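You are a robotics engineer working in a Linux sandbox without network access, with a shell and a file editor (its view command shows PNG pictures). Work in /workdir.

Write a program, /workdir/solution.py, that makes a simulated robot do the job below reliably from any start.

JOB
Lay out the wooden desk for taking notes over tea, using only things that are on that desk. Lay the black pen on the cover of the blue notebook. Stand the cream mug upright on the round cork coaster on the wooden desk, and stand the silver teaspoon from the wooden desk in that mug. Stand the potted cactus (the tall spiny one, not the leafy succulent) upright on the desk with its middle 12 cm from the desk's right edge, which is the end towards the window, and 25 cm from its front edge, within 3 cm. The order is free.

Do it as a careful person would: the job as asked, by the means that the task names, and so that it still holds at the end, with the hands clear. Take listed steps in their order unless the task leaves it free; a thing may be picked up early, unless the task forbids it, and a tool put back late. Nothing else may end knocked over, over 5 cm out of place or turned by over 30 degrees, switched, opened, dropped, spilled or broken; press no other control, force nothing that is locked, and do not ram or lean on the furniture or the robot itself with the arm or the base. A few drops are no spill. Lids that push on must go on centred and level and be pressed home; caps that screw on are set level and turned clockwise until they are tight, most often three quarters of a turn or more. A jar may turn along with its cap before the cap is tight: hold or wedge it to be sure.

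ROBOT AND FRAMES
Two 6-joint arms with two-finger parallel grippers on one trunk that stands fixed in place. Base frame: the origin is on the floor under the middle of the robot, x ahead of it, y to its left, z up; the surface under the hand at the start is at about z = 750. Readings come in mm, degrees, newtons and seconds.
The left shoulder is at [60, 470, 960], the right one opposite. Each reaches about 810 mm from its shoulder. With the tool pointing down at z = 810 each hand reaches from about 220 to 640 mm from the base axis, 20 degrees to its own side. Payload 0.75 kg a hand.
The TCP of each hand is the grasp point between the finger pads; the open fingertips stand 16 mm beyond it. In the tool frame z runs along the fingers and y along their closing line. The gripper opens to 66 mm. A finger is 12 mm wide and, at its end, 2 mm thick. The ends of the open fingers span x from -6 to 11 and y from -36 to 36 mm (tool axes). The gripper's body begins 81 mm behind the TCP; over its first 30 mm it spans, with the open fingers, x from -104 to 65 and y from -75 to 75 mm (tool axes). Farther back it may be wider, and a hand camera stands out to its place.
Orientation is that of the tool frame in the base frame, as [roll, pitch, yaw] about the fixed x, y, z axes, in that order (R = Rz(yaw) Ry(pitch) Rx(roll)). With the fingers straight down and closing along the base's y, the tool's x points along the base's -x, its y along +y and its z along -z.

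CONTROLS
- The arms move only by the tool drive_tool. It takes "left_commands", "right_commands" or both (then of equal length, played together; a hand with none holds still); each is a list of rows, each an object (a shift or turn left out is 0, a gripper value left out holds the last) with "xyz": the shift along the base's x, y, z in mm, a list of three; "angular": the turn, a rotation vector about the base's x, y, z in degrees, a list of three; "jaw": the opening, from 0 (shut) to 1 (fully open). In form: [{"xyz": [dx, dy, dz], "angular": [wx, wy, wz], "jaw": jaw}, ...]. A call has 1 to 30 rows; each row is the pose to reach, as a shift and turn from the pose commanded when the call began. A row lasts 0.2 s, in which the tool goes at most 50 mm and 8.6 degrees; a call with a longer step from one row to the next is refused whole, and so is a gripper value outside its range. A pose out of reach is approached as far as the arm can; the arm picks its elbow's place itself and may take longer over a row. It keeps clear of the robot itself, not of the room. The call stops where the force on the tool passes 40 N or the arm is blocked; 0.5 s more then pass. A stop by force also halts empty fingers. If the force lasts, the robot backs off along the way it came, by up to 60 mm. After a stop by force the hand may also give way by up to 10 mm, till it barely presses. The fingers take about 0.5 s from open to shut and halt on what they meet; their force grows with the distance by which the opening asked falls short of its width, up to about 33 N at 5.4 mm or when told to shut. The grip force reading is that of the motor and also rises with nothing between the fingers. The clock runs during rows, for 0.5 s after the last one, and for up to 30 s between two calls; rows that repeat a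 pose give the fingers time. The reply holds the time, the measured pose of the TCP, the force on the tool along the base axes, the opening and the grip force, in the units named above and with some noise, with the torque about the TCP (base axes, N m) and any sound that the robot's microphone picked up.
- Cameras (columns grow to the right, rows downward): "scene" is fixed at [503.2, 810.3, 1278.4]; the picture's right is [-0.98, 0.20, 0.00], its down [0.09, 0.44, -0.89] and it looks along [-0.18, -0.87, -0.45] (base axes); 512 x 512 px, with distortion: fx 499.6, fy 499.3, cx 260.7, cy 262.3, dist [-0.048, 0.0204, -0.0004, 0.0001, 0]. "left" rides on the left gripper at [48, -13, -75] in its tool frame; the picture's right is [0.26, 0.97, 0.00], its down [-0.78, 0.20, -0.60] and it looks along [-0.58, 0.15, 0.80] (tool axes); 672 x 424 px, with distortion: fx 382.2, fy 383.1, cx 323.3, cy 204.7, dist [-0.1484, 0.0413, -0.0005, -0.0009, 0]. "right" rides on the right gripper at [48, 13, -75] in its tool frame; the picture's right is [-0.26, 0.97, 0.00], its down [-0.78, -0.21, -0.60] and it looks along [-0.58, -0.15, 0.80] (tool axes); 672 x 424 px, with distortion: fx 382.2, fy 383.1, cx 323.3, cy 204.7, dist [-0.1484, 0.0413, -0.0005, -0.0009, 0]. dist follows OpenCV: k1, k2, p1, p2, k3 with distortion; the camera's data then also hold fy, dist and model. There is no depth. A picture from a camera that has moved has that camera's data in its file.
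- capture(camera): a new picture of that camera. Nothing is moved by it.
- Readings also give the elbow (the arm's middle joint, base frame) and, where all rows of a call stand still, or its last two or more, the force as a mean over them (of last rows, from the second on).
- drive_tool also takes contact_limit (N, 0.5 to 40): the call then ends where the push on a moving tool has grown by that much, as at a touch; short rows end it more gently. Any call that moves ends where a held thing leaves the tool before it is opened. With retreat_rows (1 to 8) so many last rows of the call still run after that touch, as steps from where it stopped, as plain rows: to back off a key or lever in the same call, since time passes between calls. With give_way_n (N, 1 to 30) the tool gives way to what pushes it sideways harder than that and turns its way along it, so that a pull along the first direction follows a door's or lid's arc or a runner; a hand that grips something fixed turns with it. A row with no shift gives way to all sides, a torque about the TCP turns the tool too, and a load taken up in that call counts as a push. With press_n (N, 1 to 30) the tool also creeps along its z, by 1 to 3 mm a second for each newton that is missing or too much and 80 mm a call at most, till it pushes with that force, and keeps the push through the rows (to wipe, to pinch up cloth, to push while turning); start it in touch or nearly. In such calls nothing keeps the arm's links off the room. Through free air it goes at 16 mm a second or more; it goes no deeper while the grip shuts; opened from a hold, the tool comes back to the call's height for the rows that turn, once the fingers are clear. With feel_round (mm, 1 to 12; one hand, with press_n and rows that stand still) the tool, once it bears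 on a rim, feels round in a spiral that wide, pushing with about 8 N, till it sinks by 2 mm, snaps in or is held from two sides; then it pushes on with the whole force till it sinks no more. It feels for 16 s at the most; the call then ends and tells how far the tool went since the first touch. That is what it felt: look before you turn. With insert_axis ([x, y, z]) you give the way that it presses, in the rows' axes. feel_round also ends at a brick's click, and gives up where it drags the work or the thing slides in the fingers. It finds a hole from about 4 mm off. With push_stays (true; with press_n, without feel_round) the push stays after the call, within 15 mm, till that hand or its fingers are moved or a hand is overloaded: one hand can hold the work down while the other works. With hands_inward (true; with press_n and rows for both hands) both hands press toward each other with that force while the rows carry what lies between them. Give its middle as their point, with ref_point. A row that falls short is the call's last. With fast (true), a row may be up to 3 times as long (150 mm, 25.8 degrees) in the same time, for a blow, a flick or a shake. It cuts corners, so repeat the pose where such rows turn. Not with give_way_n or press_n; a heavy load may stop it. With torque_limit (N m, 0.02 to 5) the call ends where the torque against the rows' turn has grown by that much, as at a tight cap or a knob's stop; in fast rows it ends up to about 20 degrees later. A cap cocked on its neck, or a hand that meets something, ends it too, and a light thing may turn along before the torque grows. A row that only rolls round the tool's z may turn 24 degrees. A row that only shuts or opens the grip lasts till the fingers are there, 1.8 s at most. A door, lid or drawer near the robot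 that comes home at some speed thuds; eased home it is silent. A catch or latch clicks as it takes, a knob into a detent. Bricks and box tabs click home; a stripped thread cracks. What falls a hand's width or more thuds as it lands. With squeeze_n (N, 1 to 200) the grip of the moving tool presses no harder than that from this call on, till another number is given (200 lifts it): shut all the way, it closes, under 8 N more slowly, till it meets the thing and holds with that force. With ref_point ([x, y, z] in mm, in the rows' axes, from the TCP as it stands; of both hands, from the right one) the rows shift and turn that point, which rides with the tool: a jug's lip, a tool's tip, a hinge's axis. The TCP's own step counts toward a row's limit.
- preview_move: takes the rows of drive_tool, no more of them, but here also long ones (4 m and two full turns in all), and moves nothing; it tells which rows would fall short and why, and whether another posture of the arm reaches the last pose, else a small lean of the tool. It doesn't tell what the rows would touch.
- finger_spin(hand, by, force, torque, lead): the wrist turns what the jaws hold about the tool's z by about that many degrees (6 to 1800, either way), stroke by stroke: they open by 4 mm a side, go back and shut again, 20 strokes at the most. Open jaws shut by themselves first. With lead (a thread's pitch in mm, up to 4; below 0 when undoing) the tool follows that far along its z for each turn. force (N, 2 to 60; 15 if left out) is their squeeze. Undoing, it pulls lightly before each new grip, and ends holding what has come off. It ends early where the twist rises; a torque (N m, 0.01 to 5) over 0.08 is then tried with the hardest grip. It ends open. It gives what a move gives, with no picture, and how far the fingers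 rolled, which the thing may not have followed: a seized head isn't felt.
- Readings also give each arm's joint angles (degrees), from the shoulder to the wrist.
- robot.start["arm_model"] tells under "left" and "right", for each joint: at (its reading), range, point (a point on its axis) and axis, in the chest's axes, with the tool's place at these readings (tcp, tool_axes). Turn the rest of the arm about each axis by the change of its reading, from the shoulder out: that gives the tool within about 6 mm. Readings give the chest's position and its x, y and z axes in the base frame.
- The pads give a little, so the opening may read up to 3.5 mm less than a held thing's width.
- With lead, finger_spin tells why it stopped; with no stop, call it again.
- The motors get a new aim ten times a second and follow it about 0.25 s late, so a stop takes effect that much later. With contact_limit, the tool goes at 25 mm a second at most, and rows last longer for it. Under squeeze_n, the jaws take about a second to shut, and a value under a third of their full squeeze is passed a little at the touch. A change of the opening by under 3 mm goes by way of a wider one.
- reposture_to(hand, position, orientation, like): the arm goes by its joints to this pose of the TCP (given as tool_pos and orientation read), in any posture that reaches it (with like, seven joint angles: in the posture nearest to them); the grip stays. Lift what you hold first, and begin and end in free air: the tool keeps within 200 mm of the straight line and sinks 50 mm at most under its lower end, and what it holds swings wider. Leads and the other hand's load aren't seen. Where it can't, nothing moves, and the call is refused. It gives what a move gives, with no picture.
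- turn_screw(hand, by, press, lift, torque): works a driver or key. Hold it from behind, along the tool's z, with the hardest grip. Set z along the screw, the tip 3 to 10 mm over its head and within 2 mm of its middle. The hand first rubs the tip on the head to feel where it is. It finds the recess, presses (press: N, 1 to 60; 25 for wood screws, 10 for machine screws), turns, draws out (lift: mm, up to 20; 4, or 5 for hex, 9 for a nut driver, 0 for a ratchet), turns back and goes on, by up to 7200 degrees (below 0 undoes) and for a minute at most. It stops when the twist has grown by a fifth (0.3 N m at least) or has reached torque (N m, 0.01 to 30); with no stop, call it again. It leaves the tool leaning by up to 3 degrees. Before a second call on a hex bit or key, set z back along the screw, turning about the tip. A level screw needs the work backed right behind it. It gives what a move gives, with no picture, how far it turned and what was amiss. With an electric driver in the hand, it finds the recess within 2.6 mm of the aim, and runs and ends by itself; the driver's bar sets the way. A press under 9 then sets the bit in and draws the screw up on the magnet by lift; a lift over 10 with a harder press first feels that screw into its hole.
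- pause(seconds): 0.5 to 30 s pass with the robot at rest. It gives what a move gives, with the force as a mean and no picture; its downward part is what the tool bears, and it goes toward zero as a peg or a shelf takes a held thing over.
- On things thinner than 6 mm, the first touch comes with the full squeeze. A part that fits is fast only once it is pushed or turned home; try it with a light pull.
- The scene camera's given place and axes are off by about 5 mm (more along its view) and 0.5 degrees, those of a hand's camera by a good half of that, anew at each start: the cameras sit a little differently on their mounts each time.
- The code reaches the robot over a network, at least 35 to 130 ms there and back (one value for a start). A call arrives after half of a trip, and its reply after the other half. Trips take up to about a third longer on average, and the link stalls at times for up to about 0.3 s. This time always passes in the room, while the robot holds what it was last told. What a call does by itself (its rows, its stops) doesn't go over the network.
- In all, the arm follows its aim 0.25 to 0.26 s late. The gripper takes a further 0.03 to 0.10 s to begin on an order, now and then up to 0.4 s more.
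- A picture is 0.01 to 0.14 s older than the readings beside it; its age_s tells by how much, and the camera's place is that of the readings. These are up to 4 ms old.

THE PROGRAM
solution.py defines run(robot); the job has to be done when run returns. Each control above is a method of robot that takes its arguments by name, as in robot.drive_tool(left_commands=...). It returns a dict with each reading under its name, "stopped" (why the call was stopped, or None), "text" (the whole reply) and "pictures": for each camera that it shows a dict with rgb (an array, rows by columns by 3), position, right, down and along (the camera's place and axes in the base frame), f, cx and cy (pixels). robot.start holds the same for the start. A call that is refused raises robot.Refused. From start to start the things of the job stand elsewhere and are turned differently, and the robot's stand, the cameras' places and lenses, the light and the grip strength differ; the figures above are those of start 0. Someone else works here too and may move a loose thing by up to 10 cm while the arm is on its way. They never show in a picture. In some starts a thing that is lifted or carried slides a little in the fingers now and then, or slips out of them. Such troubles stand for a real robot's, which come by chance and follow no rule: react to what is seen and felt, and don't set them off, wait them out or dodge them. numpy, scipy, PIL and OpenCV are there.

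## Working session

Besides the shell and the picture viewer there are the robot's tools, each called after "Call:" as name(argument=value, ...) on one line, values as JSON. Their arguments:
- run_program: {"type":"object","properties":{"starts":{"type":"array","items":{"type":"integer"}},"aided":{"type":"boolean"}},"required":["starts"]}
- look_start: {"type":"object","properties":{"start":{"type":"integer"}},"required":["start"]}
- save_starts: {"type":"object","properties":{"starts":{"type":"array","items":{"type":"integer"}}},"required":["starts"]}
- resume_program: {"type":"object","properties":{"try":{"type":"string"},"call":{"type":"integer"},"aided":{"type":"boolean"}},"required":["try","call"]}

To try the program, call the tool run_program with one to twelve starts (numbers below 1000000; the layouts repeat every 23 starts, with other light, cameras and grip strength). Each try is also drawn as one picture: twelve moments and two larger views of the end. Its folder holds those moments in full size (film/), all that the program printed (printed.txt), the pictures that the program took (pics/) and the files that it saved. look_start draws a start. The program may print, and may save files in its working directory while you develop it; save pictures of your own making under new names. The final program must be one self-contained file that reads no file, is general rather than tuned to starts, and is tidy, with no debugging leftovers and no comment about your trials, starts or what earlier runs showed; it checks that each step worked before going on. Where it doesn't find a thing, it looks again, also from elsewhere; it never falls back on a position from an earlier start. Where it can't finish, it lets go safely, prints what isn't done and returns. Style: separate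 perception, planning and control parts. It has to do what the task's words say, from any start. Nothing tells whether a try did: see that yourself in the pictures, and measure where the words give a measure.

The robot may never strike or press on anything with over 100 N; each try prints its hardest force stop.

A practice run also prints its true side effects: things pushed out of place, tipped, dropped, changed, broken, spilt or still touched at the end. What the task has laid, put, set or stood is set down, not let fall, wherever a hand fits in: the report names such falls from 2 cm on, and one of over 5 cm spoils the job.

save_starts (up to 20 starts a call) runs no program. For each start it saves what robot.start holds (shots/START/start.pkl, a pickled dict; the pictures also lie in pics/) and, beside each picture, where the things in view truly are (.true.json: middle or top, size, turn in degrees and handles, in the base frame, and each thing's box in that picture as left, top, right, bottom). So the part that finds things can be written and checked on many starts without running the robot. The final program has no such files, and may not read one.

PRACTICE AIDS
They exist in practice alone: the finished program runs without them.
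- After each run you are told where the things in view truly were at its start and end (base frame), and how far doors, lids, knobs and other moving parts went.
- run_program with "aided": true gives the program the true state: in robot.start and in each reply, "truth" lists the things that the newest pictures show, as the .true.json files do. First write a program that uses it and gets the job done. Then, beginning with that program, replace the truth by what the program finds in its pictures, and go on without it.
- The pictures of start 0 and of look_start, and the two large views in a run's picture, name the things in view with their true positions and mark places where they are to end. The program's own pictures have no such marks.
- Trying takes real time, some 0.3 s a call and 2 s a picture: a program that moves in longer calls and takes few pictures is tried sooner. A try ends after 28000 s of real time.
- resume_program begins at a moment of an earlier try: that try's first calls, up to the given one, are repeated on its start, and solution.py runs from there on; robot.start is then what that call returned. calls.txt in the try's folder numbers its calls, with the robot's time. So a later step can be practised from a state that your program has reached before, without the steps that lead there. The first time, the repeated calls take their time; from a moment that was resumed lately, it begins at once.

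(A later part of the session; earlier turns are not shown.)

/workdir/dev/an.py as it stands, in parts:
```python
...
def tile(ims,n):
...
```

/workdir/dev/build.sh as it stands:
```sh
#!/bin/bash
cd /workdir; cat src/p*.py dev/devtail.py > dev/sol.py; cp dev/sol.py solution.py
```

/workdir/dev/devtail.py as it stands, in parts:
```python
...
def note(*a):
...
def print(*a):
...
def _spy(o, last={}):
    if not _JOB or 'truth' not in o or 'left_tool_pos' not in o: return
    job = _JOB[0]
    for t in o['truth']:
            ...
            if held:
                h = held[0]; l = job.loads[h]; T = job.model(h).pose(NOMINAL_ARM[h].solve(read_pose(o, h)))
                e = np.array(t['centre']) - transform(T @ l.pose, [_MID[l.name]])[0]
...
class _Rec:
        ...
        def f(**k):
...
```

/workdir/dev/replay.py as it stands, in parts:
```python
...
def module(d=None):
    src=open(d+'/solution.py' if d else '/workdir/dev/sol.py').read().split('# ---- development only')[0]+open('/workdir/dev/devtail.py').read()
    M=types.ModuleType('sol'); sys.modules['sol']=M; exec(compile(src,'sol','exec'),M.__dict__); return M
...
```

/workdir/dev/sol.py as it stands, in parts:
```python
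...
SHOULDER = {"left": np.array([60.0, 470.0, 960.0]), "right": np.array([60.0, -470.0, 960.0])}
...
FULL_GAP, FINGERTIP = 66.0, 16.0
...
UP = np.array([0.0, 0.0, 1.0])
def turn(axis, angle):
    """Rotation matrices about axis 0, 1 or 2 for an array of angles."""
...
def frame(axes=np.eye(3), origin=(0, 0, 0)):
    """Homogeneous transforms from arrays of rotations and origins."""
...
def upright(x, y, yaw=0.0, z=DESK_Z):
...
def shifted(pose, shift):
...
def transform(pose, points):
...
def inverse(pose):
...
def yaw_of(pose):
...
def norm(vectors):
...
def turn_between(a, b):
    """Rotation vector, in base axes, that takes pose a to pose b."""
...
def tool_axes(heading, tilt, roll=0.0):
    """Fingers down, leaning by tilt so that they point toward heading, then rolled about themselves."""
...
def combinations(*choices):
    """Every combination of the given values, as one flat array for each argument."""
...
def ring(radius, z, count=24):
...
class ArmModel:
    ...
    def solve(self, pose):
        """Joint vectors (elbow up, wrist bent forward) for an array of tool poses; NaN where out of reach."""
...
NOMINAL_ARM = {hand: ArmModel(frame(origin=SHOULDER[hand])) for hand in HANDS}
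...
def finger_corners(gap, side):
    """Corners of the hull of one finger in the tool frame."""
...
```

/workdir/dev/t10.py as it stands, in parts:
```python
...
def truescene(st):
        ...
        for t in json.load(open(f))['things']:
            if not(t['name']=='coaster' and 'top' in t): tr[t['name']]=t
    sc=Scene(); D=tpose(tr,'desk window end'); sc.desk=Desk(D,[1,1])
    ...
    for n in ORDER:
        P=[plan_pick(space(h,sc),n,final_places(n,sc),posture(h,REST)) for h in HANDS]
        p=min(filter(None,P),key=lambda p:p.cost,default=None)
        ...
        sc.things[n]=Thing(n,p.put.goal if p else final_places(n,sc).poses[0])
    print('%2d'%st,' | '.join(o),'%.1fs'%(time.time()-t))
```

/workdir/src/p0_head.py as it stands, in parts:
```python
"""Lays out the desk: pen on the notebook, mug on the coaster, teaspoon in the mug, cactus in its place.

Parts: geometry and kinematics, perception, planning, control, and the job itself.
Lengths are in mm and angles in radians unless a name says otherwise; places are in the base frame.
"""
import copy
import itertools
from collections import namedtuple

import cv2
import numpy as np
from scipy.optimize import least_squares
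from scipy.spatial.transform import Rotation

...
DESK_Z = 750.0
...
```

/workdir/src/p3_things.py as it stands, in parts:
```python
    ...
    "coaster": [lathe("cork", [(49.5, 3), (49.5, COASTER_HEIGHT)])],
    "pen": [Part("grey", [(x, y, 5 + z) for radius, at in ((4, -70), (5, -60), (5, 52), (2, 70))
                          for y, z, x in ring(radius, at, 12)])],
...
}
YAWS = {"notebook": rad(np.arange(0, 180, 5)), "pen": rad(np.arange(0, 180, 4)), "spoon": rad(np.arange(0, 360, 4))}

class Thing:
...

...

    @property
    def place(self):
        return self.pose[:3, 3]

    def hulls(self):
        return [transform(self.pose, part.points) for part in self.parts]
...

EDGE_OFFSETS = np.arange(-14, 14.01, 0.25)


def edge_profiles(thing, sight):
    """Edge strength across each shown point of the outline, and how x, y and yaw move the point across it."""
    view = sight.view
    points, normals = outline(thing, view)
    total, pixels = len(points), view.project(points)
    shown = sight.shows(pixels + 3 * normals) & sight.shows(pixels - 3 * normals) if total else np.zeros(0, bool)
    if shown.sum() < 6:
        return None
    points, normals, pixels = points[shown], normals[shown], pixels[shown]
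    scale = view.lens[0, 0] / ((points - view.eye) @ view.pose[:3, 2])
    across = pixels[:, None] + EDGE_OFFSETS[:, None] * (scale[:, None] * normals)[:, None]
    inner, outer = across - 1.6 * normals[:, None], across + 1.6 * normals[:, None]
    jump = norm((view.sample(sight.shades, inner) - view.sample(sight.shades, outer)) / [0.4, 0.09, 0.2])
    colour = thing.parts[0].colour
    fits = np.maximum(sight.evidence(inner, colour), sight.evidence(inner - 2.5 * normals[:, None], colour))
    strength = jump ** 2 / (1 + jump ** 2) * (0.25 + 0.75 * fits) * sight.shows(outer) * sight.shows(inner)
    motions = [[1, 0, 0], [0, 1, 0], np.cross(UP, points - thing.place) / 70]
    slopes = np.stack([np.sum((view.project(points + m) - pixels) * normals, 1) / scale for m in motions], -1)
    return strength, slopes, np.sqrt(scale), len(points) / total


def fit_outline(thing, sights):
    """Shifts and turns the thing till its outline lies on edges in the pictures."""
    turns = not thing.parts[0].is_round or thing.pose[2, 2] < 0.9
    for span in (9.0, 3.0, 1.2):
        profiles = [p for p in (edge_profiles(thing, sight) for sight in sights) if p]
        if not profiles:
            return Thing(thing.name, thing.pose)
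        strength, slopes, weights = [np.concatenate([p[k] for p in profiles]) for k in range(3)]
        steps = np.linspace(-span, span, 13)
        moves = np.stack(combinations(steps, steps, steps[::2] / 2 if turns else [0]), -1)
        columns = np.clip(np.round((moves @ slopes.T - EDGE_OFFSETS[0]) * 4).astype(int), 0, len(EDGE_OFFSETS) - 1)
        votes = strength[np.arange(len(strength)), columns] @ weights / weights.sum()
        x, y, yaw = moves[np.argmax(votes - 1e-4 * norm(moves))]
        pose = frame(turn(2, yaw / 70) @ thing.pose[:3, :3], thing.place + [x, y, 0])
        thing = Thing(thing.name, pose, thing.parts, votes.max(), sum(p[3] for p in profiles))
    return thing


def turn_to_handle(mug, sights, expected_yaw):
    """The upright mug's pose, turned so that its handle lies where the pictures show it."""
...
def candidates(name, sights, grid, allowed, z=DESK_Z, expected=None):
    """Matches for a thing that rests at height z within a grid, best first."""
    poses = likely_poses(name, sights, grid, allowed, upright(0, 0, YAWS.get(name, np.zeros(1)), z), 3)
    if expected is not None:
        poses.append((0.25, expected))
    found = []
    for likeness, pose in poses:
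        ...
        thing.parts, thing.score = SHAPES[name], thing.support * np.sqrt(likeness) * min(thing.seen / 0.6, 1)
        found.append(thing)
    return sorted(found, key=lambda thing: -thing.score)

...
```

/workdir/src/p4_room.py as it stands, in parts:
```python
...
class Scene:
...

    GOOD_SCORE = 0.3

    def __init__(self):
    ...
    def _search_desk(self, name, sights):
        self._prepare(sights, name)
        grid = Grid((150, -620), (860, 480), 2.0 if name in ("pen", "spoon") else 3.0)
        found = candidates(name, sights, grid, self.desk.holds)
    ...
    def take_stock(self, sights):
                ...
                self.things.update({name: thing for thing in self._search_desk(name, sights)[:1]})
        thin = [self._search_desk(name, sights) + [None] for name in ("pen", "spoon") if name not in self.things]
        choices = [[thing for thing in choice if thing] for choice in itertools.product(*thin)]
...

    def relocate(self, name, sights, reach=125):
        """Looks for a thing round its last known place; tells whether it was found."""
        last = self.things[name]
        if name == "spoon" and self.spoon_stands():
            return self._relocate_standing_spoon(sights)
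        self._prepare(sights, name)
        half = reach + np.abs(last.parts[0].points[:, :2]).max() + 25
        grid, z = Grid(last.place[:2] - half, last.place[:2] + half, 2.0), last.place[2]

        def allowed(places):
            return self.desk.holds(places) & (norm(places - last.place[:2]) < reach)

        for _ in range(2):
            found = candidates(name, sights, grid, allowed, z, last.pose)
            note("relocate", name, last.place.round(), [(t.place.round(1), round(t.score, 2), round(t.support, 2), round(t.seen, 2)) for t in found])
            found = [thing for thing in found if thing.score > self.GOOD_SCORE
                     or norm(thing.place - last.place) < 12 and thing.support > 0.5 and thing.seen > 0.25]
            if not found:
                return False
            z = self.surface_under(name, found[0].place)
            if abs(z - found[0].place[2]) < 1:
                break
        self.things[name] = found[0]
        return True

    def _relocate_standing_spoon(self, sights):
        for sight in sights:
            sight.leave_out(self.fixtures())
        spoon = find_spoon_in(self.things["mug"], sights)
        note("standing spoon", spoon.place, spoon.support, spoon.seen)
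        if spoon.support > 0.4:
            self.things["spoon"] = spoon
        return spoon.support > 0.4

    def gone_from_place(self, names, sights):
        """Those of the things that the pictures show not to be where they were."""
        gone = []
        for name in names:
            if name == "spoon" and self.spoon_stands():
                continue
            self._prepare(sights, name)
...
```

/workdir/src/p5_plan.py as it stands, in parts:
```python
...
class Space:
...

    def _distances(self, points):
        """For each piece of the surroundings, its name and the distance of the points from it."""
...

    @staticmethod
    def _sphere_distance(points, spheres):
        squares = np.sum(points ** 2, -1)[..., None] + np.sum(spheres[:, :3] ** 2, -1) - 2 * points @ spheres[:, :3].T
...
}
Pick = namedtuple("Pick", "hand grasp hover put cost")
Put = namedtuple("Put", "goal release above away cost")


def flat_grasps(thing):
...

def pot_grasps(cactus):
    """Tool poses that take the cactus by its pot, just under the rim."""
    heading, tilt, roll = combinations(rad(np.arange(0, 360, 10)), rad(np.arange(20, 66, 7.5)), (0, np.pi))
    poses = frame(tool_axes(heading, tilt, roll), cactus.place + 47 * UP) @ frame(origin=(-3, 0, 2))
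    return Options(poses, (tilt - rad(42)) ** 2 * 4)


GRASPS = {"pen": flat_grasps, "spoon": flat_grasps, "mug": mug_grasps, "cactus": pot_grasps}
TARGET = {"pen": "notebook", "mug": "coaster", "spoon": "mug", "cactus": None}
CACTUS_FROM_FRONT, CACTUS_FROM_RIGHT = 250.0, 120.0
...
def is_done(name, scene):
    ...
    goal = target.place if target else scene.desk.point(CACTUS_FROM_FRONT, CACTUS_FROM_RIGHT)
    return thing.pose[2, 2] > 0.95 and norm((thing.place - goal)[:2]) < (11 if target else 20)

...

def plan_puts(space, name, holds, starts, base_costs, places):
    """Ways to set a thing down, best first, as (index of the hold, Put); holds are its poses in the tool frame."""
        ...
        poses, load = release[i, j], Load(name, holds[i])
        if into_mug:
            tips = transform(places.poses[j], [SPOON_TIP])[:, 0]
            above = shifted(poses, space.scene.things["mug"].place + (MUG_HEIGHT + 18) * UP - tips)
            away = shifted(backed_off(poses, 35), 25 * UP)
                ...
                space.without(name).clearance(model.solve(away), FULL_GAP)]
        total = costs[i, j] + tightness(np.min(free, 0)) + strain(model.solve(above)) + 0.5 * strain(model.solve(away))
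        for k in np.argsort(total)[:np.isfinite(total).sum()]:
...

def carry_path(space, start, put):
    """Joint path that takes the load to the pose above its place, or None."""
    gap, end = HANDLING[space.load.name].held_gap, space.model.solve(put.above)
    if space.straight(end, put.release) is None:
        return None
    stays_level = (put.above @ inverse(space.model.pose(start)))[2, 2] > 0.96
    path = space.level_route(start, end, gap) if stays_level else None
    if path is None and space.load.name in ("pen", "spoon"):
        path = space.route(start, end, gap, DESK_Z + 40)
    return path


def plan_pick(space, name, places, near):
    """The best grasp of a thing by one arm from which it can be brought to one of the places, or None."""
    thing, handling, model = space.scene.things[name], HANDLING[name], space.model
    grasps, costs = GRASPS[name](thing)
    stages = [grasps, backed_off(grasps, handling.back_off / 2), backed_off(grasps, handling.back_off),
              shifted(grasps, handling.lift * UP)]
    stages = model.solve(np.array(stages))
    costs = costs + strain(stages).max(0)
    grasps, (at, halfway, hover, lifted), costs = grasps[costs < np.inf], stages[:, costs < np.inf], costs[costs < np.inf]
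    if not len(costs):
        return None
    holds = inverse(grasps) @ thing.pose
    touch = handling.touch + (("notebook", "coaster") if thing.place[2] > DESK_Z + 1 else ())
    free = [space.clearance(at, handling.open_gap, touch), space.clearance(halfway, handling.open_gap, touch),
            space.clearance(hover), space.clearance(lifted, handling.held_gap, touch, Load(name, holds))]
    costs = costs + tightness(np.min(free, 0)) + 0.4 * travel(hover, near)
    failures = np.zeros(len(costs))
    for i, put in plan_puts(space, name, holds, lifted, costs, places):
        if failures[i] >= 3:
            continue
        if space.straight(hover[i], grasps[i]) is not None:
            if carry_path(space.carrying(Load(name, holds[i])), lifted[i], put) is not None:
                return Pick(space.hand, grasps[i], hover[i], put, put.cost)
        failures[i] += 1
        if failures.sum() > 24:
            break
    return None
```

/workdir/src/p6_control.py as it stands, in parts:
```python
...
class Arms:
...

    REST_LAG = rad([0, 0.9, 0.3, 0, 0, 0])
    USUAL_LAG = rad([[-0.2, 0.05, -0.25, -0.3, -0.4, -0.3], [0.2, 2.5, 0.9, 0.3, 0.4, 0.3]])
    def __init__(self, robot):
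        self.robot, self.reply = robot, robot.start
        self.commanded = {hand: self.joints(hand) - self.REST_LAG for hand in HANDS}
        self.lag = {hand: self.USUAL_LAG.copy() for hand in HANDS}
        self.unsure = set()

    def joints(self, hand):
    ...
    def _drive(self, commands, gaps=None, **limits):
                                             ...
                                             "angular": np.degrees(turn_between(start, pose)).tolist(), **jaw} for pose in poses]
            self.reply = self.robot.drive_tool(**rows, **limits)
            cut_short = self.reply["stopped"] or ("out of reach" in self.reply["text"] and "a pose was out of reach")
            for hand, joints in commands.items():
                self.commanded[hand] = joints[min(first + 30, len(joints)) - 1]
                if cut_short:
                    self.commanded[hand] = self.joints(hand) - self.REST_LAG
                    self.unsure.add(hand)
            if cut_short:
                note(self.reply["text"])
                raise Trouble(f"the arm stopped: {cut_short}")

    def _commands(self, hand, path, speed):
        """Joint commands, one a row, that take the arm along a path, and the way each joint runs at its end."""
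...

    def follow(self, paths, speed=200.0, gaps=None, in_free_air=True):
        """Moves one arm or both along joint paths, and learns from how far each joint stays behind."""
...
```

```bash
cd /workdir && grep -h "TRUE\|put miss\|gripped\|PRINT" runs/009_start0/notes2.txt | cut -c1-170 | head -8;  grep -h "TRUE\|put miss\|gripped\|PRINT" runs/009_start2/notes2.txt | cut -c1-200 | head -62
```

```text
[1]     TRUE potted cactus [656.0, -153.0, 811.0] yaw 117.0 tilt 0 was None
[1]     TRUE pen [334.0, -8.0, 755.0] yaw -121.0 tilt 0 was None
[1]     TRUE notebook [352.0, 212.0, 756.0] yaw 26.0 tilt 0 was None
[1]     TRUE mug [554.0, 120.0, 797.0] yaw -6.0 tilt 0 was None
[1]     TRUE teaspoon [305.0, -199.0, 757.0] yaw 152.0 tilt 0 was None
[11]     TRUE coaster [480.0, -23.0, 753.0] yaw 160.0 tilt 0 was None
[27] PRINT pen: the pen has been moved
[36] PRINT pen: the pen has been moved
[1]     TRUE potted cactus [706.0, -323.0, 811.0] yaw 41.0 tilt 0 was None
[1]     TRUE pen [310.0, -7.0, 755.0] yaw -26.0 tilt 0 was None
[1]     TRUE notebook [437.0, 169.0, 756.0] yaw 178.0 tilt 0 was None
[1]     TRUE mug [563.0, -71.0, 797.0] yaw 38.0 tilt 0 was None
[1]     TRUE teaspoon [255.0, -126.0, 757.0] yaw -130.0 tilt 0 was None
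[8]     TRUE coaster [440.0, -120.0, 753.0] yaw -90.0 tilt 0 was None
[37] gripped pen 10.2 [-0.49  1.18  0.87]
[38]     TRUE held pen [305.0, -5.0, 756.0] off [  7.6  -5.1 -29.3] in tool [-9.  -1.2 29.3] tilt 36 believed 0 gap 0.0
[38] PRINT pen: the fingers do not hold the pen
[53] gripped pen 8.5 [ 1.14 -3.13  1.08]
[54]     TRUE held pen [308.0, -11.0, 790.0] off [ 9.  -4.2  1.9] in tool [-9.9  1.4 -1.7] tilt 46 believed 1 gap 8.5
[55]     TRUE held pen [437.0, 162.0, 804.0] off [ 2.6 -6.6  2.3] in tool [-6.6  2.8 -2.2] tilt 70 believed 1 gap 8.7
[56]     TRUE held pen [438.0, 162.0, 804.0] off [ 3.1 -6.7  1.7] in tool [-6.6  3.3 -1.6] tilt 70 believed 1 gap 8.7
[58]     TRUE held pen [432.0, 159.0, 779.0] off [ 2.9 -5.9  1.7] in tool [-5.8  3.1 -1.7] tilt 71 believed 1 gap 8.7
[59]     TRUE held pen [435.0, 155.0, 780.0] off [ 2.9 -6.   2.3] in tool [-6.   3.1 -2.2] tilt 71 believed 0 gap 8.7
[60]     TRUE held pen [435.0, 154.0, 770.0] off [ 2.4 -6.3  2.4] in tool [-6.3  2.6 -2.4] tilt 71 believed 0 gap 8.7
[60] put miss [ 0.45 -1.49 -0.43]
[61]     TRUE held pen [435.0, 154.0, 770.0] off [ 2.9 -6.1  2.3] in tool [-6.1  3.1 -2.3] tilt 71 believed 0 gap 8.7
[62]     TRUE held pen [435.0, 154.0, 769.0] off [ 2.8 -5.8  1.2] in tool [-5.7  3.  -1.1] tilt 72 believed 1 gap 23.7
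[79]     TRUE mug [564.0, -68.0, 799.0] yaw 42.0 tilt 2 was [563.0, -71.0, 797.0]
[79] gripped mug 4.1 [1.83 0.08 2.2 ]
[80]     TRUE held mug [560.0, -72.0, 806.0] off [0.6 3.6 1.1] in tool [-3.7 -0.9  0.1] tilt 1 believed 2 gap 4.1
[81]     TRUE held mug [429.0, -101.0, 827.0] off [-4.5  0.8  0.2] in tool [-4.4  0.5  1.3] tilt 3 believed 1 gap 3.9
[82]     TRUE held mug [429.0, -102.0, 828.0] off [-4.7  0.5  0.5] in tool [-4.6  0.8  1. ] tilt 3 believed 1 gap 3.9
[84]     TRUE held mug [427.0, -102.0, 814.0] off [-3.7  0.1  1.2] in tool [-3.8  0.9  0.1] tilt 3 believed 0 gap 3.9
[85]     TRUE held mug [427.0, -101.0, 806.0] off [-4.5 -0.2  0.8] in tool [-4.3  1.4  0.7] tilt 4 believed 0 gap 3.9
[85] put miss [-0.08  0.04  1.66]
[86]     TRUE held mug [427.0, -100.0, 806.0] off [-4.7  0.6  0.8] in tool [-4.7  0.7  0.8] tilt 4 believed 0 gap 3.9
[87]     TRUE held mug [426.0, -99.0, 803.0] off [-5.6  0.9 -2.5] in tool [-4.4  0.7  4.3] tilt 0 believed 0 gap 25.9
[103] gripped spoon 7.2 [1.37 3.3  0.12]
[104]     TRUE held spoon [253.0, -128.0, 786.0] off [2.1 0.3 0.3] in tool [-1.4 -1.4 -0.8] tilt 1 believed 1 gap 7.2
[105]     TRUE held spoon [276.0, -120.0, 757.0] off [ -30.6    2.2 -112.9] in tool [ 24.8  46.  104.7] tilt 13 believed 24 gap 0.0
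[105] PRINT spoon: the arm stopped: stopped in row 8 (right hand): the held thing left the tool; the commanded pose is now the measured one
[106]     TRUE held spoon [276.0, -120.0, 757.0] off [ -29.7    1.7 -112.1] in tool [ 23.8  44.9 104.3] tilt 13 believed 24 gap 0.0
[120]     TRUE teaspoon [276.0, -118.0, 757.0] yaw -136.0 tilt 14 was [276.0, -120.0, 757.0]
[120] gripped spoon 6.6 [-1.99  0.35 -0.41]
[121]     TRUE held spoon [277.0, -119.0, 786.0] off [3.2 1.2 0.2] in tool [-3.1 -1.5 -0.3] tilt 13 believed 1 gap 6.5
[122]     TRUE held spoon [455.0, -130.0, 929.0] off [2.6 0.1 1.3] in tool [-2.1  1.3  1.6] tilt 71 believed 69 gap 6.5
[123]     TRUE held spoon [455.0, -129.0, 929.0] off [2.5 0.5 1.1] in tool [-1.7  1.7  1.4] tilt 71 believed 69 gap 6.5
[125]     TRUE held spoon [453.0, -128.0, 934.0] off [2.5 0.6 0.3] in tool [-0.9  1.8  1.6] tilt 72 believed 70 gap 6.5
[126]     TRUE held spoon [442.0, -121.0, 844.0] off [2.8 1.  1.1] in tool [-1.7  2.2  1.4] tilt 72 believed 70 gap 6.5
[127]     TRUE held spoon [441.0, -121.0, 841.0] off [3.  1.  1.5] in tool [-2.1  2.4  1.5] tilt 72 believed 70 gap 6.5
[128]     TRUE held spoon [440.0, -121.0, 828.0] off [2.4 0.6 1.2] in tool [-1.8  1.7  1.3] tilt 72 believed 70 gap 6.5
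[128] put miss [-0.65  0.02 -3.15]
[129]     TRUE held spoon [440.0, -121.0, 828.0] off [2.3 0.3 1.1] in tool [-1.7  1.4  1.3] tilt 72 believed 70 gap 6.5
[130]     TRUE held spoon [447.0, -124.0, 825.0] off [ 9.3 -2.7 -2. ] in tool [-1.4  2.3  9.5] tilt 64 believed 70 gap 19.5
[143] gripped cactus 53.2 [ 2.19 -0.7   1.  ]
[144]     TRUE held cactus [704.0, -326.0, 825.0] off [ 3.4 -0.5  0.2] in tool [-2.7  0.7  2.1] tilt 1 believed 1 gap 53.2
[145]     TRUE held cactus [414.0, -258.0, 828.0] off [ -9.9   4.3 -18.7] in tool [20.6  0.5  6.4] tilt 40 believed 1 gap 52.6
[146]     TRUE held cactus [413.0, -258.0, 811.0] off [ -9.1   4.6 -18.7] in tool [20.2  1.2  6.6] tilt 41 believed 1 gap 52.6
[147]     TRUE held cactus [413.0, -258.0, 810.0] off [ -9.6   3.6 -19.1] in tool [20.5  0.4  6.8] tilt 41 believed 1 gap 52.6
[148]     TRUE held cactus [413.0, -258.0, 810.0] off [ -9.2   3.7 -18.6] in tool [20.   0.4  6.8] tilt 42 believed 1 gap 52.6
[149]     TRUE held cactus [411.0, -257.0, 809.0] off [ -9.9   4.8 -18.3] in tool [20.4  0.9  6.1] tilt 45 believed 1 gap 52.6
[150]     TRUE held cactus [412.0, -257.0, 809.0] off [-10.4   4.4 -18.7] in tool [21.   0.6  6. ] tilt 44 believed 1 gap 52.5
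[151]     TRUE held cactus [415.0, -257.0, 810.0] off [ -9.7   4.8 -18.5] in tool [20.5  1.2  6. ] tilt 43 believed 2 gap 52.4
[151] PRINT cactus: the arm stopped: stopped in row 5 (right hand): the force on the tool passed its limit at 40 N (the readings are from after the stop); the commanded pose is now the measured one
[152]     TRUE held cactus [415.0, -257.0, 810.0] off [ -9.7   4.8 -18.6] in tool [20.6  1.2  6.1] tilt 43 believed 2 gap 52.4
[153]     TRUE potted cactus [385.0, -273.0, 780.0] yaw 66.0 tilt 83 was [415.0, -257.0, 810.0]
[176] PRINT Traceback (most recent call last):
```

```bash
cd /workdir && python3 - <<'E'
import re
def sub(path, old, new):
    s=open(path).read(); assert s.count(old)==1,(path,old[:60],s.count(old)); open(path,'w').write(s.replace(old,new))
def between(path,a,b,new):
    s=open(path).read(); i=s.index(a); j=s.index(b,i) if b else len(s); open(path,'w').write(s[:i]+new+s[j:])
open('dev/ed.py','w').write('''def sub(path, old, new):
    s=open(path).read(); assert s.count(old)==1,(path,old[:60],s.count(old)); open(path,'w').write(s.replace(old,new))
def between(path,a,b,new):
    s=open(path).read(); i=s.index(a); j=s.index(b,i) if b else len(s); open(path,'w').write(s[:i]+new+s[j:])
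P0,P1,P2,P3,P4,P5,P6,P7,P8=['/workdir/src/'+n+'.py' for n in 'p0_head p1_kin p2_view p3_things p4_room p5_plan p6_control p7_look p8_job'.split()]
''')
P3='src/p3_things.py'; P4='src/p4_room.py'; P5='src/p5_plan.py'; P6='src/p6_control.py'
sub(P3,"((4, -70), (5, -60), (5, 52), (2, 70))","((3, -70), (5, -58), (5, 58), (3, 70))")
sub(P3,'''YAWS = {''','''THIN = ("pen", "spoon")
CACTUS_ON_ITS_SIDE = frame(turn(1, rad(82.5)), (0, 0, 22))
YAWS = {''')
between(P3,"EDGE_OFFSETS =","def turn_to_handle",'''EDGE_OFFSETS = np.arange(-14, 14.01, 0.25)
LEVER = 70.0


def nudged(pose, pivot, move):
    """A pose after a move: three shifts along a pivot's axes and three turns about them, as mm at the lever's end."""
    return pivot @ frame(Rotation.from_rotvec(move[3:] / LEVER).as_matrix(), move[:3]) @ inverse(pivot) @ pose


def edge_profiles(thing, sight, pivot):
    """Edge strength across each shown point of the outline, and how a move takes the point across it."""
    view = sight.view
    points, normals = outline(thing, view)
    total, pixels = len(points), view.project(points)
    shown = sight.shows(pixels + 3 * normals) & sight.shows(pixels - 3 * normals) if total else np.zeros(0, bool)
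    if shown.sum() < 6:
        return None
    points, normals, pixels = points[shown], normals[shown], pixels[shown]
    scale = view.lens[0, 0] / ((points - view.eye) @ view.pose[:3, 2])
    across = pixels[:, None] + EDGE_OFFSETS[:, None] * (scale[:, None] * normals)[:, None]
    reach = (np.maximum(1.6, 0.7 * scale)[:, None] * normals)[:, None]
    inner, outer = across - reach, across + reach
    jump = norm((view.sample(sight.shades, inner) - view.sample(sight.shades, outer)) / [0.4, 0.09, 0.2])
    colour = thing.parts[0].colour
    fits = np.maximum(sight.evidence(inner, colour), sight.evidence(inner - 2.5 * normals[:, None], colour))
    strength = jump ** 2 / (1 + jump ** 2) * (0.25 + 0.75 * fits) * sight.shows(outer) * sight.shows(inner)
    axes = list(pivot[:3, :3].T)
    motions = axes + [np.cross(axis, points - pivot[:3, 3]) / LEVER for axis in axes]
    slopes = np.stack([np.sum((view.project(points + m) - pixels) * normals, 1) / scale for m in motions], -1)
    return strength, slopes, np.sqrt(np.minimum(scale, 2.5)), len(points) / total


class Edges:
    """The edges that the pictures show round a thing's outline."""

    def __init__(self, thing, sights, pivot):
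        profiles = [p for p in (edge_profiles(thing, sight, pivot) for sight in sights) if p]
        self.seen = sum(p[3] for p in profiles)
        if profiles:
            self.strength, self.slopes, self.weights = [np.concatenate([p[k] for p in profiles]) for k in range(3)]

    def support(self, moves):
        """How well the outline lies on edges after each of some small moves."""
        if not self.seen:
            return np.zeros(len(moves))
        columns = np.clip(np.round((moves @ self.slopes.T - EDGE_OFFSETS[0]) * 4).astype(int), 0, len(EDGE_OFFSETS) - 1)
        return self.strength[np.arange(len(self.strength)), columns] @ self.weights / self.weights.sum()


def fit_outline(thing, sights):
    """Shifts and turns a resting thing till its outline lies on edges in the pictures."""
    turns = not thing.parts[0].is_round or not thing.is_upright
    for span in (9.0, 3.0, 1.2):
        pivot, steps = frame(origin=thing.place), np.linspace(-span, span, 13)
        edges = Edges(thing, sights, pivot)
        moves = np.stack(combinations(steps, steps, [0], [0], [0], steps[::2] / 2 if turns else [0]), -1)
        support = edges.support(moves)
        best = moves[np.argmax(support - 1e-3 * norm(moves))]
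        thing = Thing(thing.name, nudged(thing.pose, pivot, best), thing.parts, support.max(), edges.seen)
    return thing


PLAY_IN_GRIP = np.array([6.0, 2.0, 6.0, 3.5, 6.0, 3.5])


def fit_in_grip(thing, tool, sights):
    """Shifts and turns a held thing, as far as the fingers let it, till its outline lies on edges."""
    random, done = np.random.default_rng(0), np.zeros(6)
    for narrowing in (1.0, 0.4):
        edges, best, spread = Edges(thing, sights, tool), np.zeros(6), np.diag(PLAY_IN_GRIP * narrowing) ** 2
        for _ in range(5):
            moves = random.multivariate_normal(best, spread, 700)
            merit = edges.support(moves) - 0.008 * norm((done + moves) / PLAY_IN_GRIP) ** 2
            elite = moves[np.argsort(-merit)[:35]]
            best, spread = elite.mean(0), 1.3 * np.cov(elite.T) + 0.01 * np.eye(6)
        done += best
        thing = Thing(thing.name, nudged(thing.pose, tool, best), thing.parts, edges.support(best[None])[0], edges.seen)
    return thing


def find_in_grip(thing, tool, sights):
    """How a thing hangs in the fingers, in which it may have slid down and swung round."""
    fits = []
    for swing, slide in zip(*combinations(rad(np.arange(-60, 61, 6 if thing.name in THIN else 12)), (0, 14))):
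        pose = shifted(nudged(thing.pose, tool, np.array([0, 0, 0, 0, swing * LEVER, 0])), -slide * UP)
        fits.append(fit_in_grip(Thing(thing.name, pose), tool, sights))
        fits[-1].score = fits[-1].support * min(fits[-1].seen / 0.5, 1) - (0.06 if swing or slide else 0)
    note("in grip", [(round(f.support, 2), round(f.seen, 2), round(np.degrees(norm(turn_between(f.pose, thing.pose)))), round(norm(f.place - thing.place))) for f in [fits[len(fits) // 2 - 1]] + sorted(fits, key=lambda f: -f.score)[:4]])
    return max(fits, key=lambda fit: fit.score)


''')
sub(P3,'''    def hulls(self):''','''    @property
    def is_upright(self):
        return self.pose[2, 2] > 0.97

    def hulls(self):''')
sub(P3,'''    poses = likely_poses(name, sights, grid, allowed, upright(0, 0, YAWS.get(name, np.zeros(1)), z), 3)
''','''    poses = likely_poses(name, sights, grid, allowed, upright(0, 0, YAWS.get(name, np.zeros(1)), z), 3)
    if name == "cactus":
        poses += likely_poses(name, sights, grid, allowed, upright(0, 0, rad(np.arange(0, 360, 10)), z) @ CACTUS_ON_ITS_SIDE, 2)
''')
sub(P3,'''        found.append(thing)
''','''        thing.score *= 1 if thing.is_upright else 0.8
        found.append(thing)
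''')
between(P4,"    def relocate(self","    def gone_from_place",'''    def relocate(self, name, sights, reach=125):
        """Looks for a thing round its last known place; tells whether it was found."""
        if name != "spoon" or "mug" not in self.things:
            return self._relocate_resting(name, sights, reach)
        if norm((self.things[name].place - self.things["mug"].place)[:2]) < MUG_RADIUS + 20 and self._find_spoon_in_mug(sights):
            return True
        return self._relocate_resting(name, sights, reach)

    def _relocate_resting(self, name, sights, reach):
        last = self.things[name]
        self._prepare(sights, name)
        half = reach + max(np.abs(part.points).max() for part in last.parts) + 15
        grid, z = Grid(last.place[:2] - half, last.place[:2] + half, 2.0), self.surface_under(name, last.place)

        def allowed(places):
            return self.desk.holds(places) & (norm(places - last.place[:2]) < reach)

        for _ in range(2):
            found = candidates(name, sights, grid, allowed, z, upright(*last.place[:2], yaw_of(last.pose), z))
            note("relocate", name, last.place.round(), [(t.place.round(1), round(t.score, 2), round(t.support, 2), round(t.seen, 2)) for t in found])
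            found = [thing for thing in found if thing.score > self.GOOD_SCORE
                     or norm(thing.place - last.place) < 12 and thing.support > self.GOOD_SUPPORT and thing.seen > 0.25]
            if not found:
                return False
            tried, z = z, self.surface_under(name, found[0].place)
            if z == tried:
                break
        self.things[name] = found[0]
        return True

    def _find_spoon_in_mug(self, sights):
        for sight in sights:
            sight.leave_out(self.fixtures())
        spoon = find_spoon_in(self.things["mug"], sights)
        note("standing spoon", spoon.place, spoon.support, spoon.seen)
        if spoon.support > self.GOOD_SUPPORT:
            self.things["spoon"] = spoon
        return spoon.support > self.GOOD_SUPPORT

    def confirm(self, name, sights):
        """Trims a thing's pose by a close view that shows part of it; tells whether it is still there."""
        self._prepare(sights, name)
        last = self.things[name]
        fit = fit_outline(last, sights)
        note("confirm", name, fit.place - last.place, np.degrees(yaw_of(fit.pose @ inverse(last.pose))).round(1), round(fit.support, 2), round(fit.seen, 2))
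        if name in THIN:
            fit.pose = fit.pose @ frame(origin=((last.place - fit.place) @ fit.pose[:3, 0], 0, 0))
        if fit.support > self.GOOD_SUPPORT:
            self.things[name] = fit
        return fit.support > self.GOOD_SUPPORT

    def find_held(self, name, tool, sights):
        """Updates the pose of a thing in the fingers; tells whether the pictures show it there."""
        self._prepare(sights, name)
        fit = find_in_grip(self.things[name], tool, sights)
        if fit.score > self.GOOD_SUPPORT:
            self.things[name] = fit
        return fit.score > self.GOOD_SUPPORT

''')
sub(P4,"    GOOD_SCORE = 0.3\n","    GOOD_SCORE, GOOD_SUPPORT = 0.3, 0.42\n")
sub(P4,'2.0 if name in ("pen", "spoon") else 3.0','2.0 if name in THIN else 3.0')
sub(P4,'for name in ("pen", "spoon") if name','for name in THIN if name')

# planning
sub(P5,'''    @staticmethod
    def _sphere_distance''','''    def room_round(self, points, ignore=()):
        """Least distance of each cloud of points from what is on and round the desk."""
        return np.min([free.min(-1) for name, free in self._distances(points) if name != "desk" and name[0] not in ignore], 0)

    @staticmethod
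    def _sphere_distance''')
between(P5,"def pot_grasps","GRASPS =",'''def pot_grasps(cactus):
    """Tool poses that take the cactus by its pot, well under the rim, with the fingers closing level."""
    heading, tilt, roll, z = combinations(rad(np.arange(0, 360, 10)), rad(np.arange(20, 66, 7.5)), (0, np.pi), (33, 40, 47))
    poses = cactus.pose @ frame(tool_axes(heading, tilt, roll), z[:, None] * UP) @ frame(origin=(-3, 0, 2))
    level = np.abs(poses[:, 2, 1]) < 0.1
    return Options(poses[level], ((tilt - rad(50)) ** 2 * 4 + (z - 33) / 12)[level])


''')
between(P5,"def carry_path",None,'''def carry_path(space, start, put):
    """Joint path that takes the load to the pose above its place, or None."""
    gap, end = HANDLING[space.load.name].held_gap, space.model.solve(put.above)
    if space.straight(end, put.release) is None:
        return None
    stays_level = (put.above @ inverse(space.model.pose(start)))[2, 2] > 0.9
    path = space.level_route(start, end, gap) if stays_level or space.load.name not in THIN else None
    if path is None and (space.load.name in THIN or not stays_level):
        path = space.route(start, end, gap, DESK_Z + 40)
    return path


def lift_shifts(space, name):
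    """The shifts by which a thing is raised, and on the way drawn out from under what overhangs it."""
    points, lift = transform(space.scene.things[name].pose, body_points(name)), HANDLING[name].lift * UP
    asides = np.vstack([np.zeros(3)] + [ring(radius, 0, 16) for radius in (15, 30, 50)])
    room = space.room_round(points + (asides + lift)[:, None], (name, "notebook", "coaster"))
    aside = asides[np.argmax(np.minimum(room, 14) - 0.1 * norm(asides))]
    return [10 * UP, aside + 8 * UP, aside + lift] if aside.any() else [12 * UP, lift]


def plan_pick(space, name, places, near):
    """The best grasp of a thing by one arm from which it can be brought to one of the places, or None."""
    thing, handling, model = space.scene.things[name], HANDLING[name], space.model
    (grasps, costs), lifts = GRASPS[name](thing), lift_shifts(space, name)
    stages = [grasps, backed_off(grasps, handling.back_off / 2), backed_off(grasps, handling.back_off), shifted(grasps, lifts[-1])]
    stages = model.solve(np.array(stages))
    costs = costs + strain(stages).max(0)
    grasps, (at, halfway, hover, lifted), costs = grasps[costs < np.inf], stages[:, costs < np.inf], costs[costs < np.inf]
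    if not len(costs):
        return None
    holds = inverse(grasps) @ thing.pose
    touch = handling.touch + (("notebook", "coaster") if thing.place[2] > DESK_Z + 1 else ())
    free = [space.clearance(at, handling.open_gap, touch), space.clearance(halfway, handling.open_gap, touch),
            space.clearance(hover), space.clearance(lifted, handling.held_gap, touch, Load(name, holds))]
    costs = costs + tightness(np.min(free, 0)) + 0.4 * travel(hover, near)
    failures = np.zeros(len(costs))
    for i, put in plan_puts(space, name, holds, lifted, costs, places):
        if failures[i] >= 3:
            continue
        if space.straight(hover[i], grasps[i]) is not None:
            if carry_path(space.carrying(Load(name, holds[i])), lifted[i], put) is not None:
                return Pick(space.hand, grasps[i], hover[i], lifts, put, put.cost)
        failures[i] += 1
        if failures.sum() > 24:
            break
    return None


def best_pick(spaces, name, places, postures):
    """The best pick by any of the arms, which stand at these postures; or None."""
    picks = [plan_pick(space, name, places, postures[space.hand]) for space in spaces]
    return min(filter(None, picks), key=lambda pick: pick.cost, default=None)


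def free_places(space, name, near):
    """Poses on bare desk round a place, at which a thing may be put down for the time being."""
    x, y, yaw = combinations(np.arange(-200, 201, 50), np.arange(-250, 251, 50), rad(np.arange(0, 360, 45)))
    poses = upright(near[0] + x, near[1] + y, yaw)
    points = transform(poses, body_points(name))
    room = space.room_round(points, (name,))
    keep = (room > 20) & space.scene.desk.holds(points, 40).all(-1)
    return Options(poses[keep], (np.hypot(x, y) / 120 + 2 * ramp(room, 70, 20))[keep])


def halfway_places(spaces, name, places, postures):
    """Free places from which a thing is easier to bring to its final place than from where it is."""
    scene = spaces[0].scene
    poses, costs = free_places(spaces[0], name, scene.things[name].place)
    nearest = np.argsort(costs + np.random.default_rng(0).uniform(0, 1.2, len(costs)))[:36]
    onward = np.full(len(poses), np.inf)
    for index in nearest:
        pick = best_pick([space.supposing(Thing(name, poses[index])) for space in spaces], name, places, postures)
        onward[index] = pick.cost if pick else np.inf
    keep = onward < min(onward.min() + 1.5, AWKWARD)
    return Options(poses[keep], onward[keep] - onward.min()) if keep.any() else None


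''')
sub(P5,'"hand grasp hover put cost")','"hand grasp hover lifts put cost")')
sub(P5,'''Put = namedtuple("Put", "goal release above away cost")
''','''Put = namedtuple("Put", "goal release above away cost")
AWKWARD = 5.5
''')
sub(P5,'''    def _distances(self''','''    def supposing(self, thing):
        scene = copy.copy(self.scene)
        scene.things = {**scene.things, thing.name: thing}
        return Space(self.hand, self.model, scene, self.others)

    def _distances(self''')
sub(P5,'''        total = costs[i, j] + tight''','''        if into_mug:
            free.append(clearance_from_rim(space.scene.things["mug"], poses, handling.release_gap) + 6)
        total = costs[i, j] + tight''')
sub(P5,'''def plan_puts(''','''def clearance_from_rim(mug, tools, gap):
    """How far the fingers, at these tool poses, stay from the mug's rim."""
    fingers = hand_spheres(gap)[:FINGER_SPHERES]
    fingers = np.vstack([fingers, (fingers[4:] + fingers[:-4]) / 2])
    centres = transform(tools, fingers[:, :3]) - mug.place
    wall = np.abs(norm(centres[..., :2]) - MUG_RADIUS + MUG_WALL / 2) - MUG_WALL / 2
    return np.min(slab_distance(wall, centres[..., 2] - MUG_HEIGHT) - fingers[:, 3], -1)


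def plan_puts(''')
sub(P5,"return thing.pose[2, 2] > 0.95 and","return thing.is_upright and")

# control
sub(P6,'''    REST_LAG = rad''','''    START_LAG = rad''')
sub(P6,"{hand: self.joints(hand) - self.REST_LAG for","{hand: self.joints(hand) - self.START_LAG for")
sub(P6,"        self.unsure = set()\n","")
between(P6,"            self.reply = self.robot.drive_tool","    def _commands",'''            try:
                self.reply = self.robot.drive_tool(**rows, **limits)
            except self.robot.Refused as refusal:
                raise Trouble(f"a move was refused: {refusal}") from refusal
            for hand, joints in commands.items():
                self.commanded[hand] = self.joints(hand) if self.reply["stopped"] else joints[min(first + 30, len(joints)) - 1]
            if self.reply["stopped"]:
                raise Trouble(self.reply["stopped"].split(";")[0])

''')
between(P6,"    def follow(",None,'''    def follow(self, paths, speed=200.0, gaps=None, may_touch=False, **limits):
        """Moves one arm or both along joint paths, and learns from how far each joint stays behind in free air."""
        plans = {hand: self._commands(hand, path, speed) for hand, path in paths.items()}
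        self._drive({hand: commands for hand, (commands, _) in plans.items()}, gaps, **limits)
        for hand, (_, running) in plans.items():
            lag = self.joints(hand) - self.commanded[hand]
            note("  moved", hand, "miss", (NOMINAL_ARM[hand].pose(self.joints(hand)) - NOMINAL_ARM[hand].pose(paths[hand][-1]))[:3, 3], "run", running.astype(int), "lag", np.degrees(lag), "F", self.reply[hand + "_force"], "REACH" * ("out of reach" in self.reply["text"]))
            if not may_touch:
                lag = np.clip(lag, self.USUAL_LAG - rad(1.5), self.USUAL_LAG + rad(2))
                self.lag[hand] = np.where([running > 0, running < 0], lag, self.lag[hand])

    def set_gap(self, hand, gap, rows=3):
        self._drive({hand: np.tile(self.commanded[hand], (rows, 1))}, {hand: gap})

    def relax(self, hand):
        """Aims the joints at where they are, so that the arm neither presses nor creeps."""
        self._drive({hand: np.linspace(self.commanded[hand], self.joints(hand) - self.lag[hand].mean(0), 3)[1:]})


REST = ((330, -440, 1080), (20, 0, 0))


def posture(hand, station):
    """Joint vector for a station that is given for the right hand as place and (heading, tilt, roll) in degrees."""
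    mirror = 1 if hand == "right" else -1
    place, angles = np.multiply(station[0], (1, mirror, 1)), rad(station[1]) * (mirror, 1, mirror)
    return NOMINAL_ARM[hand].solve(frame(tool_axes(*angles), place))


class Rig:
    """The calibrated arms in the room, with what they hold."""

    def __init__(self, robot, calibration, scene):
        self.arms, self.calibration, self.scene = Arms(robot), calibration, scene
        self.loads = dict.fromkeys(HANDS)

    def tool(self, hand):
        return self.calibration.arm(hand).pose(self.arms.joints(hand))

    def spheres(self, hand, joints=None):
        joints = self.arms.joints(hand) if joints is None else joints
        return arm_spheres(self.calibration.arm(hand), joints, self.arms.gap(hand))

    def space(self, hand, other_joints=None):
        others = self.spheres(other_hand(hand), other_joints)
        return Space(hand, self.calibration.arm(hand), self.scene, others, self.loads[hand])

    def held(self, hand):
        """The thing in a hand, where the hand has taken it."""
        load = self.loads[hand]
        return Thing(load.name, self.tool(hand) @ load.pose)

    def grips(self, hand):
        """Whether the fingers stand as far apart as their load should hold them."""
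        expected = HANDLING[self.loads[hand].name].held_gap
        return max(expected - 20, 0.6) < self.arms.gap(hand) < expected + 7

    def go(self, hand, joints):
        """Takes a hand to a posture by a free way; tells whether there was one."""
        path = self.space(hand).route(self.arms.joints(hand), joints, self.arms.gap(hand))
        if path is not None:
            self.arms.follow({hand: path})
        return path is not None

    def rest(self, hand):
        return travel(self.arms.joints(hand), posture(hand, REST)) < 0.15 or self.go(hand, posture(hand, REST))

    def slide(self, hand, pose, speed=60.0, gap=None, **manner):
        """Moves the tool straight to a pose, and tells by how much it misses it."""
        path = self.space(hand).straight(self.arms.joints(hand), pose)
        if path is None:
            raise Trouble("the arm cannot go straight on")
        self.arms.follow({hand: path}, speed, None if gap is None else {hand: gap}, **manner)
        return (self.tool(hand) - pose)[:3, 3]

    def settle(self, hand, pose, tolerance=1.2):
        """Corrects the tool's place in free air till the readings show it at a pose."""
        for _ in range(4):
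            if norm((self.tool(hand) - pose)[:3, 3]) < tolerance:
                return
            self.slide(hand, pose)


''')
E
git -C /workdir status >/dev/null 2>&1 || (cd /workdir/src && git init -q . && git add . && git -c user.name=a -c user.email=a@b commit -qm0); rm src/p7_job.py
cat > src/p7_look.py <<'E'
# ======================================================================================================
# The job: looking
# ======================================================================================================

SURVEY = [((420, -430, 1020), (20, 15, -130)), ((350, -440, 1140), (85, -25, -20)), ((400, -320, 1100), (-5, 10, -100)),
          ((360, -300, 1040), (20, 20, 0)), ((420, -150, 1100), (35, 15, 100)), ((280, -190, 1110), (-10, -30, 0)),
          ((310, -160, 1070), (0, -10, -30))]


def key_points(thing):
    """A few points that a picture of the thing should show."""
    points = transform(thing.pose, body_points(thing.name))
    chosen = [points[np.argmax(norm(points - points.mean(0)))]]
    while len(chosen) < 9:
        chosen.append(points[np.argmax(norm(points[:, None] - np.array(chosen)).min(1))])
    return np.array(chosen)


class Lookout:
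    """Takes the cameras to where they are needed, and keeps the scene up to date from their pictures."""

    def __init__(self, robot, rig):
        self.robot, self.rig, self.scene, self.calibration = robot, rig, rig.scene, rig.calibration
        self.samples = {hand: self.view_of(hand, robot.start["pictures"][hand], alone=True) for hand in HANDS}

    def view_of(self, camera, picture, alone=False):
        """A calibrated view with the robot's own parts masked."""
        view = View(camera, picture)
        if camera in HANDS:
            view.joints = NOMINAL_ARM[camera].solve(view.stated @ inverse(self.calibration.stated_mount[camera]))
        view.pose = self.calibration.camera_pose(view)
        for hand in HANDS:
            if hand == camera:
                tool = view.pose @ inverse(self.calibration.mount(hand))
                for side in (-1, 1):
                    view.hide(transform(tool, finger_corners(self.rig.arms.gap(hand), side)), 8 if self.calibration.views else 18)
            elif not alone:
                view.hide_spheres(self.rig.spheres(hand))
        return view

    def photograph(self, camera):
        return self.view_of(camera, self.robot.capture(camera=camera)["pictures"][camera])

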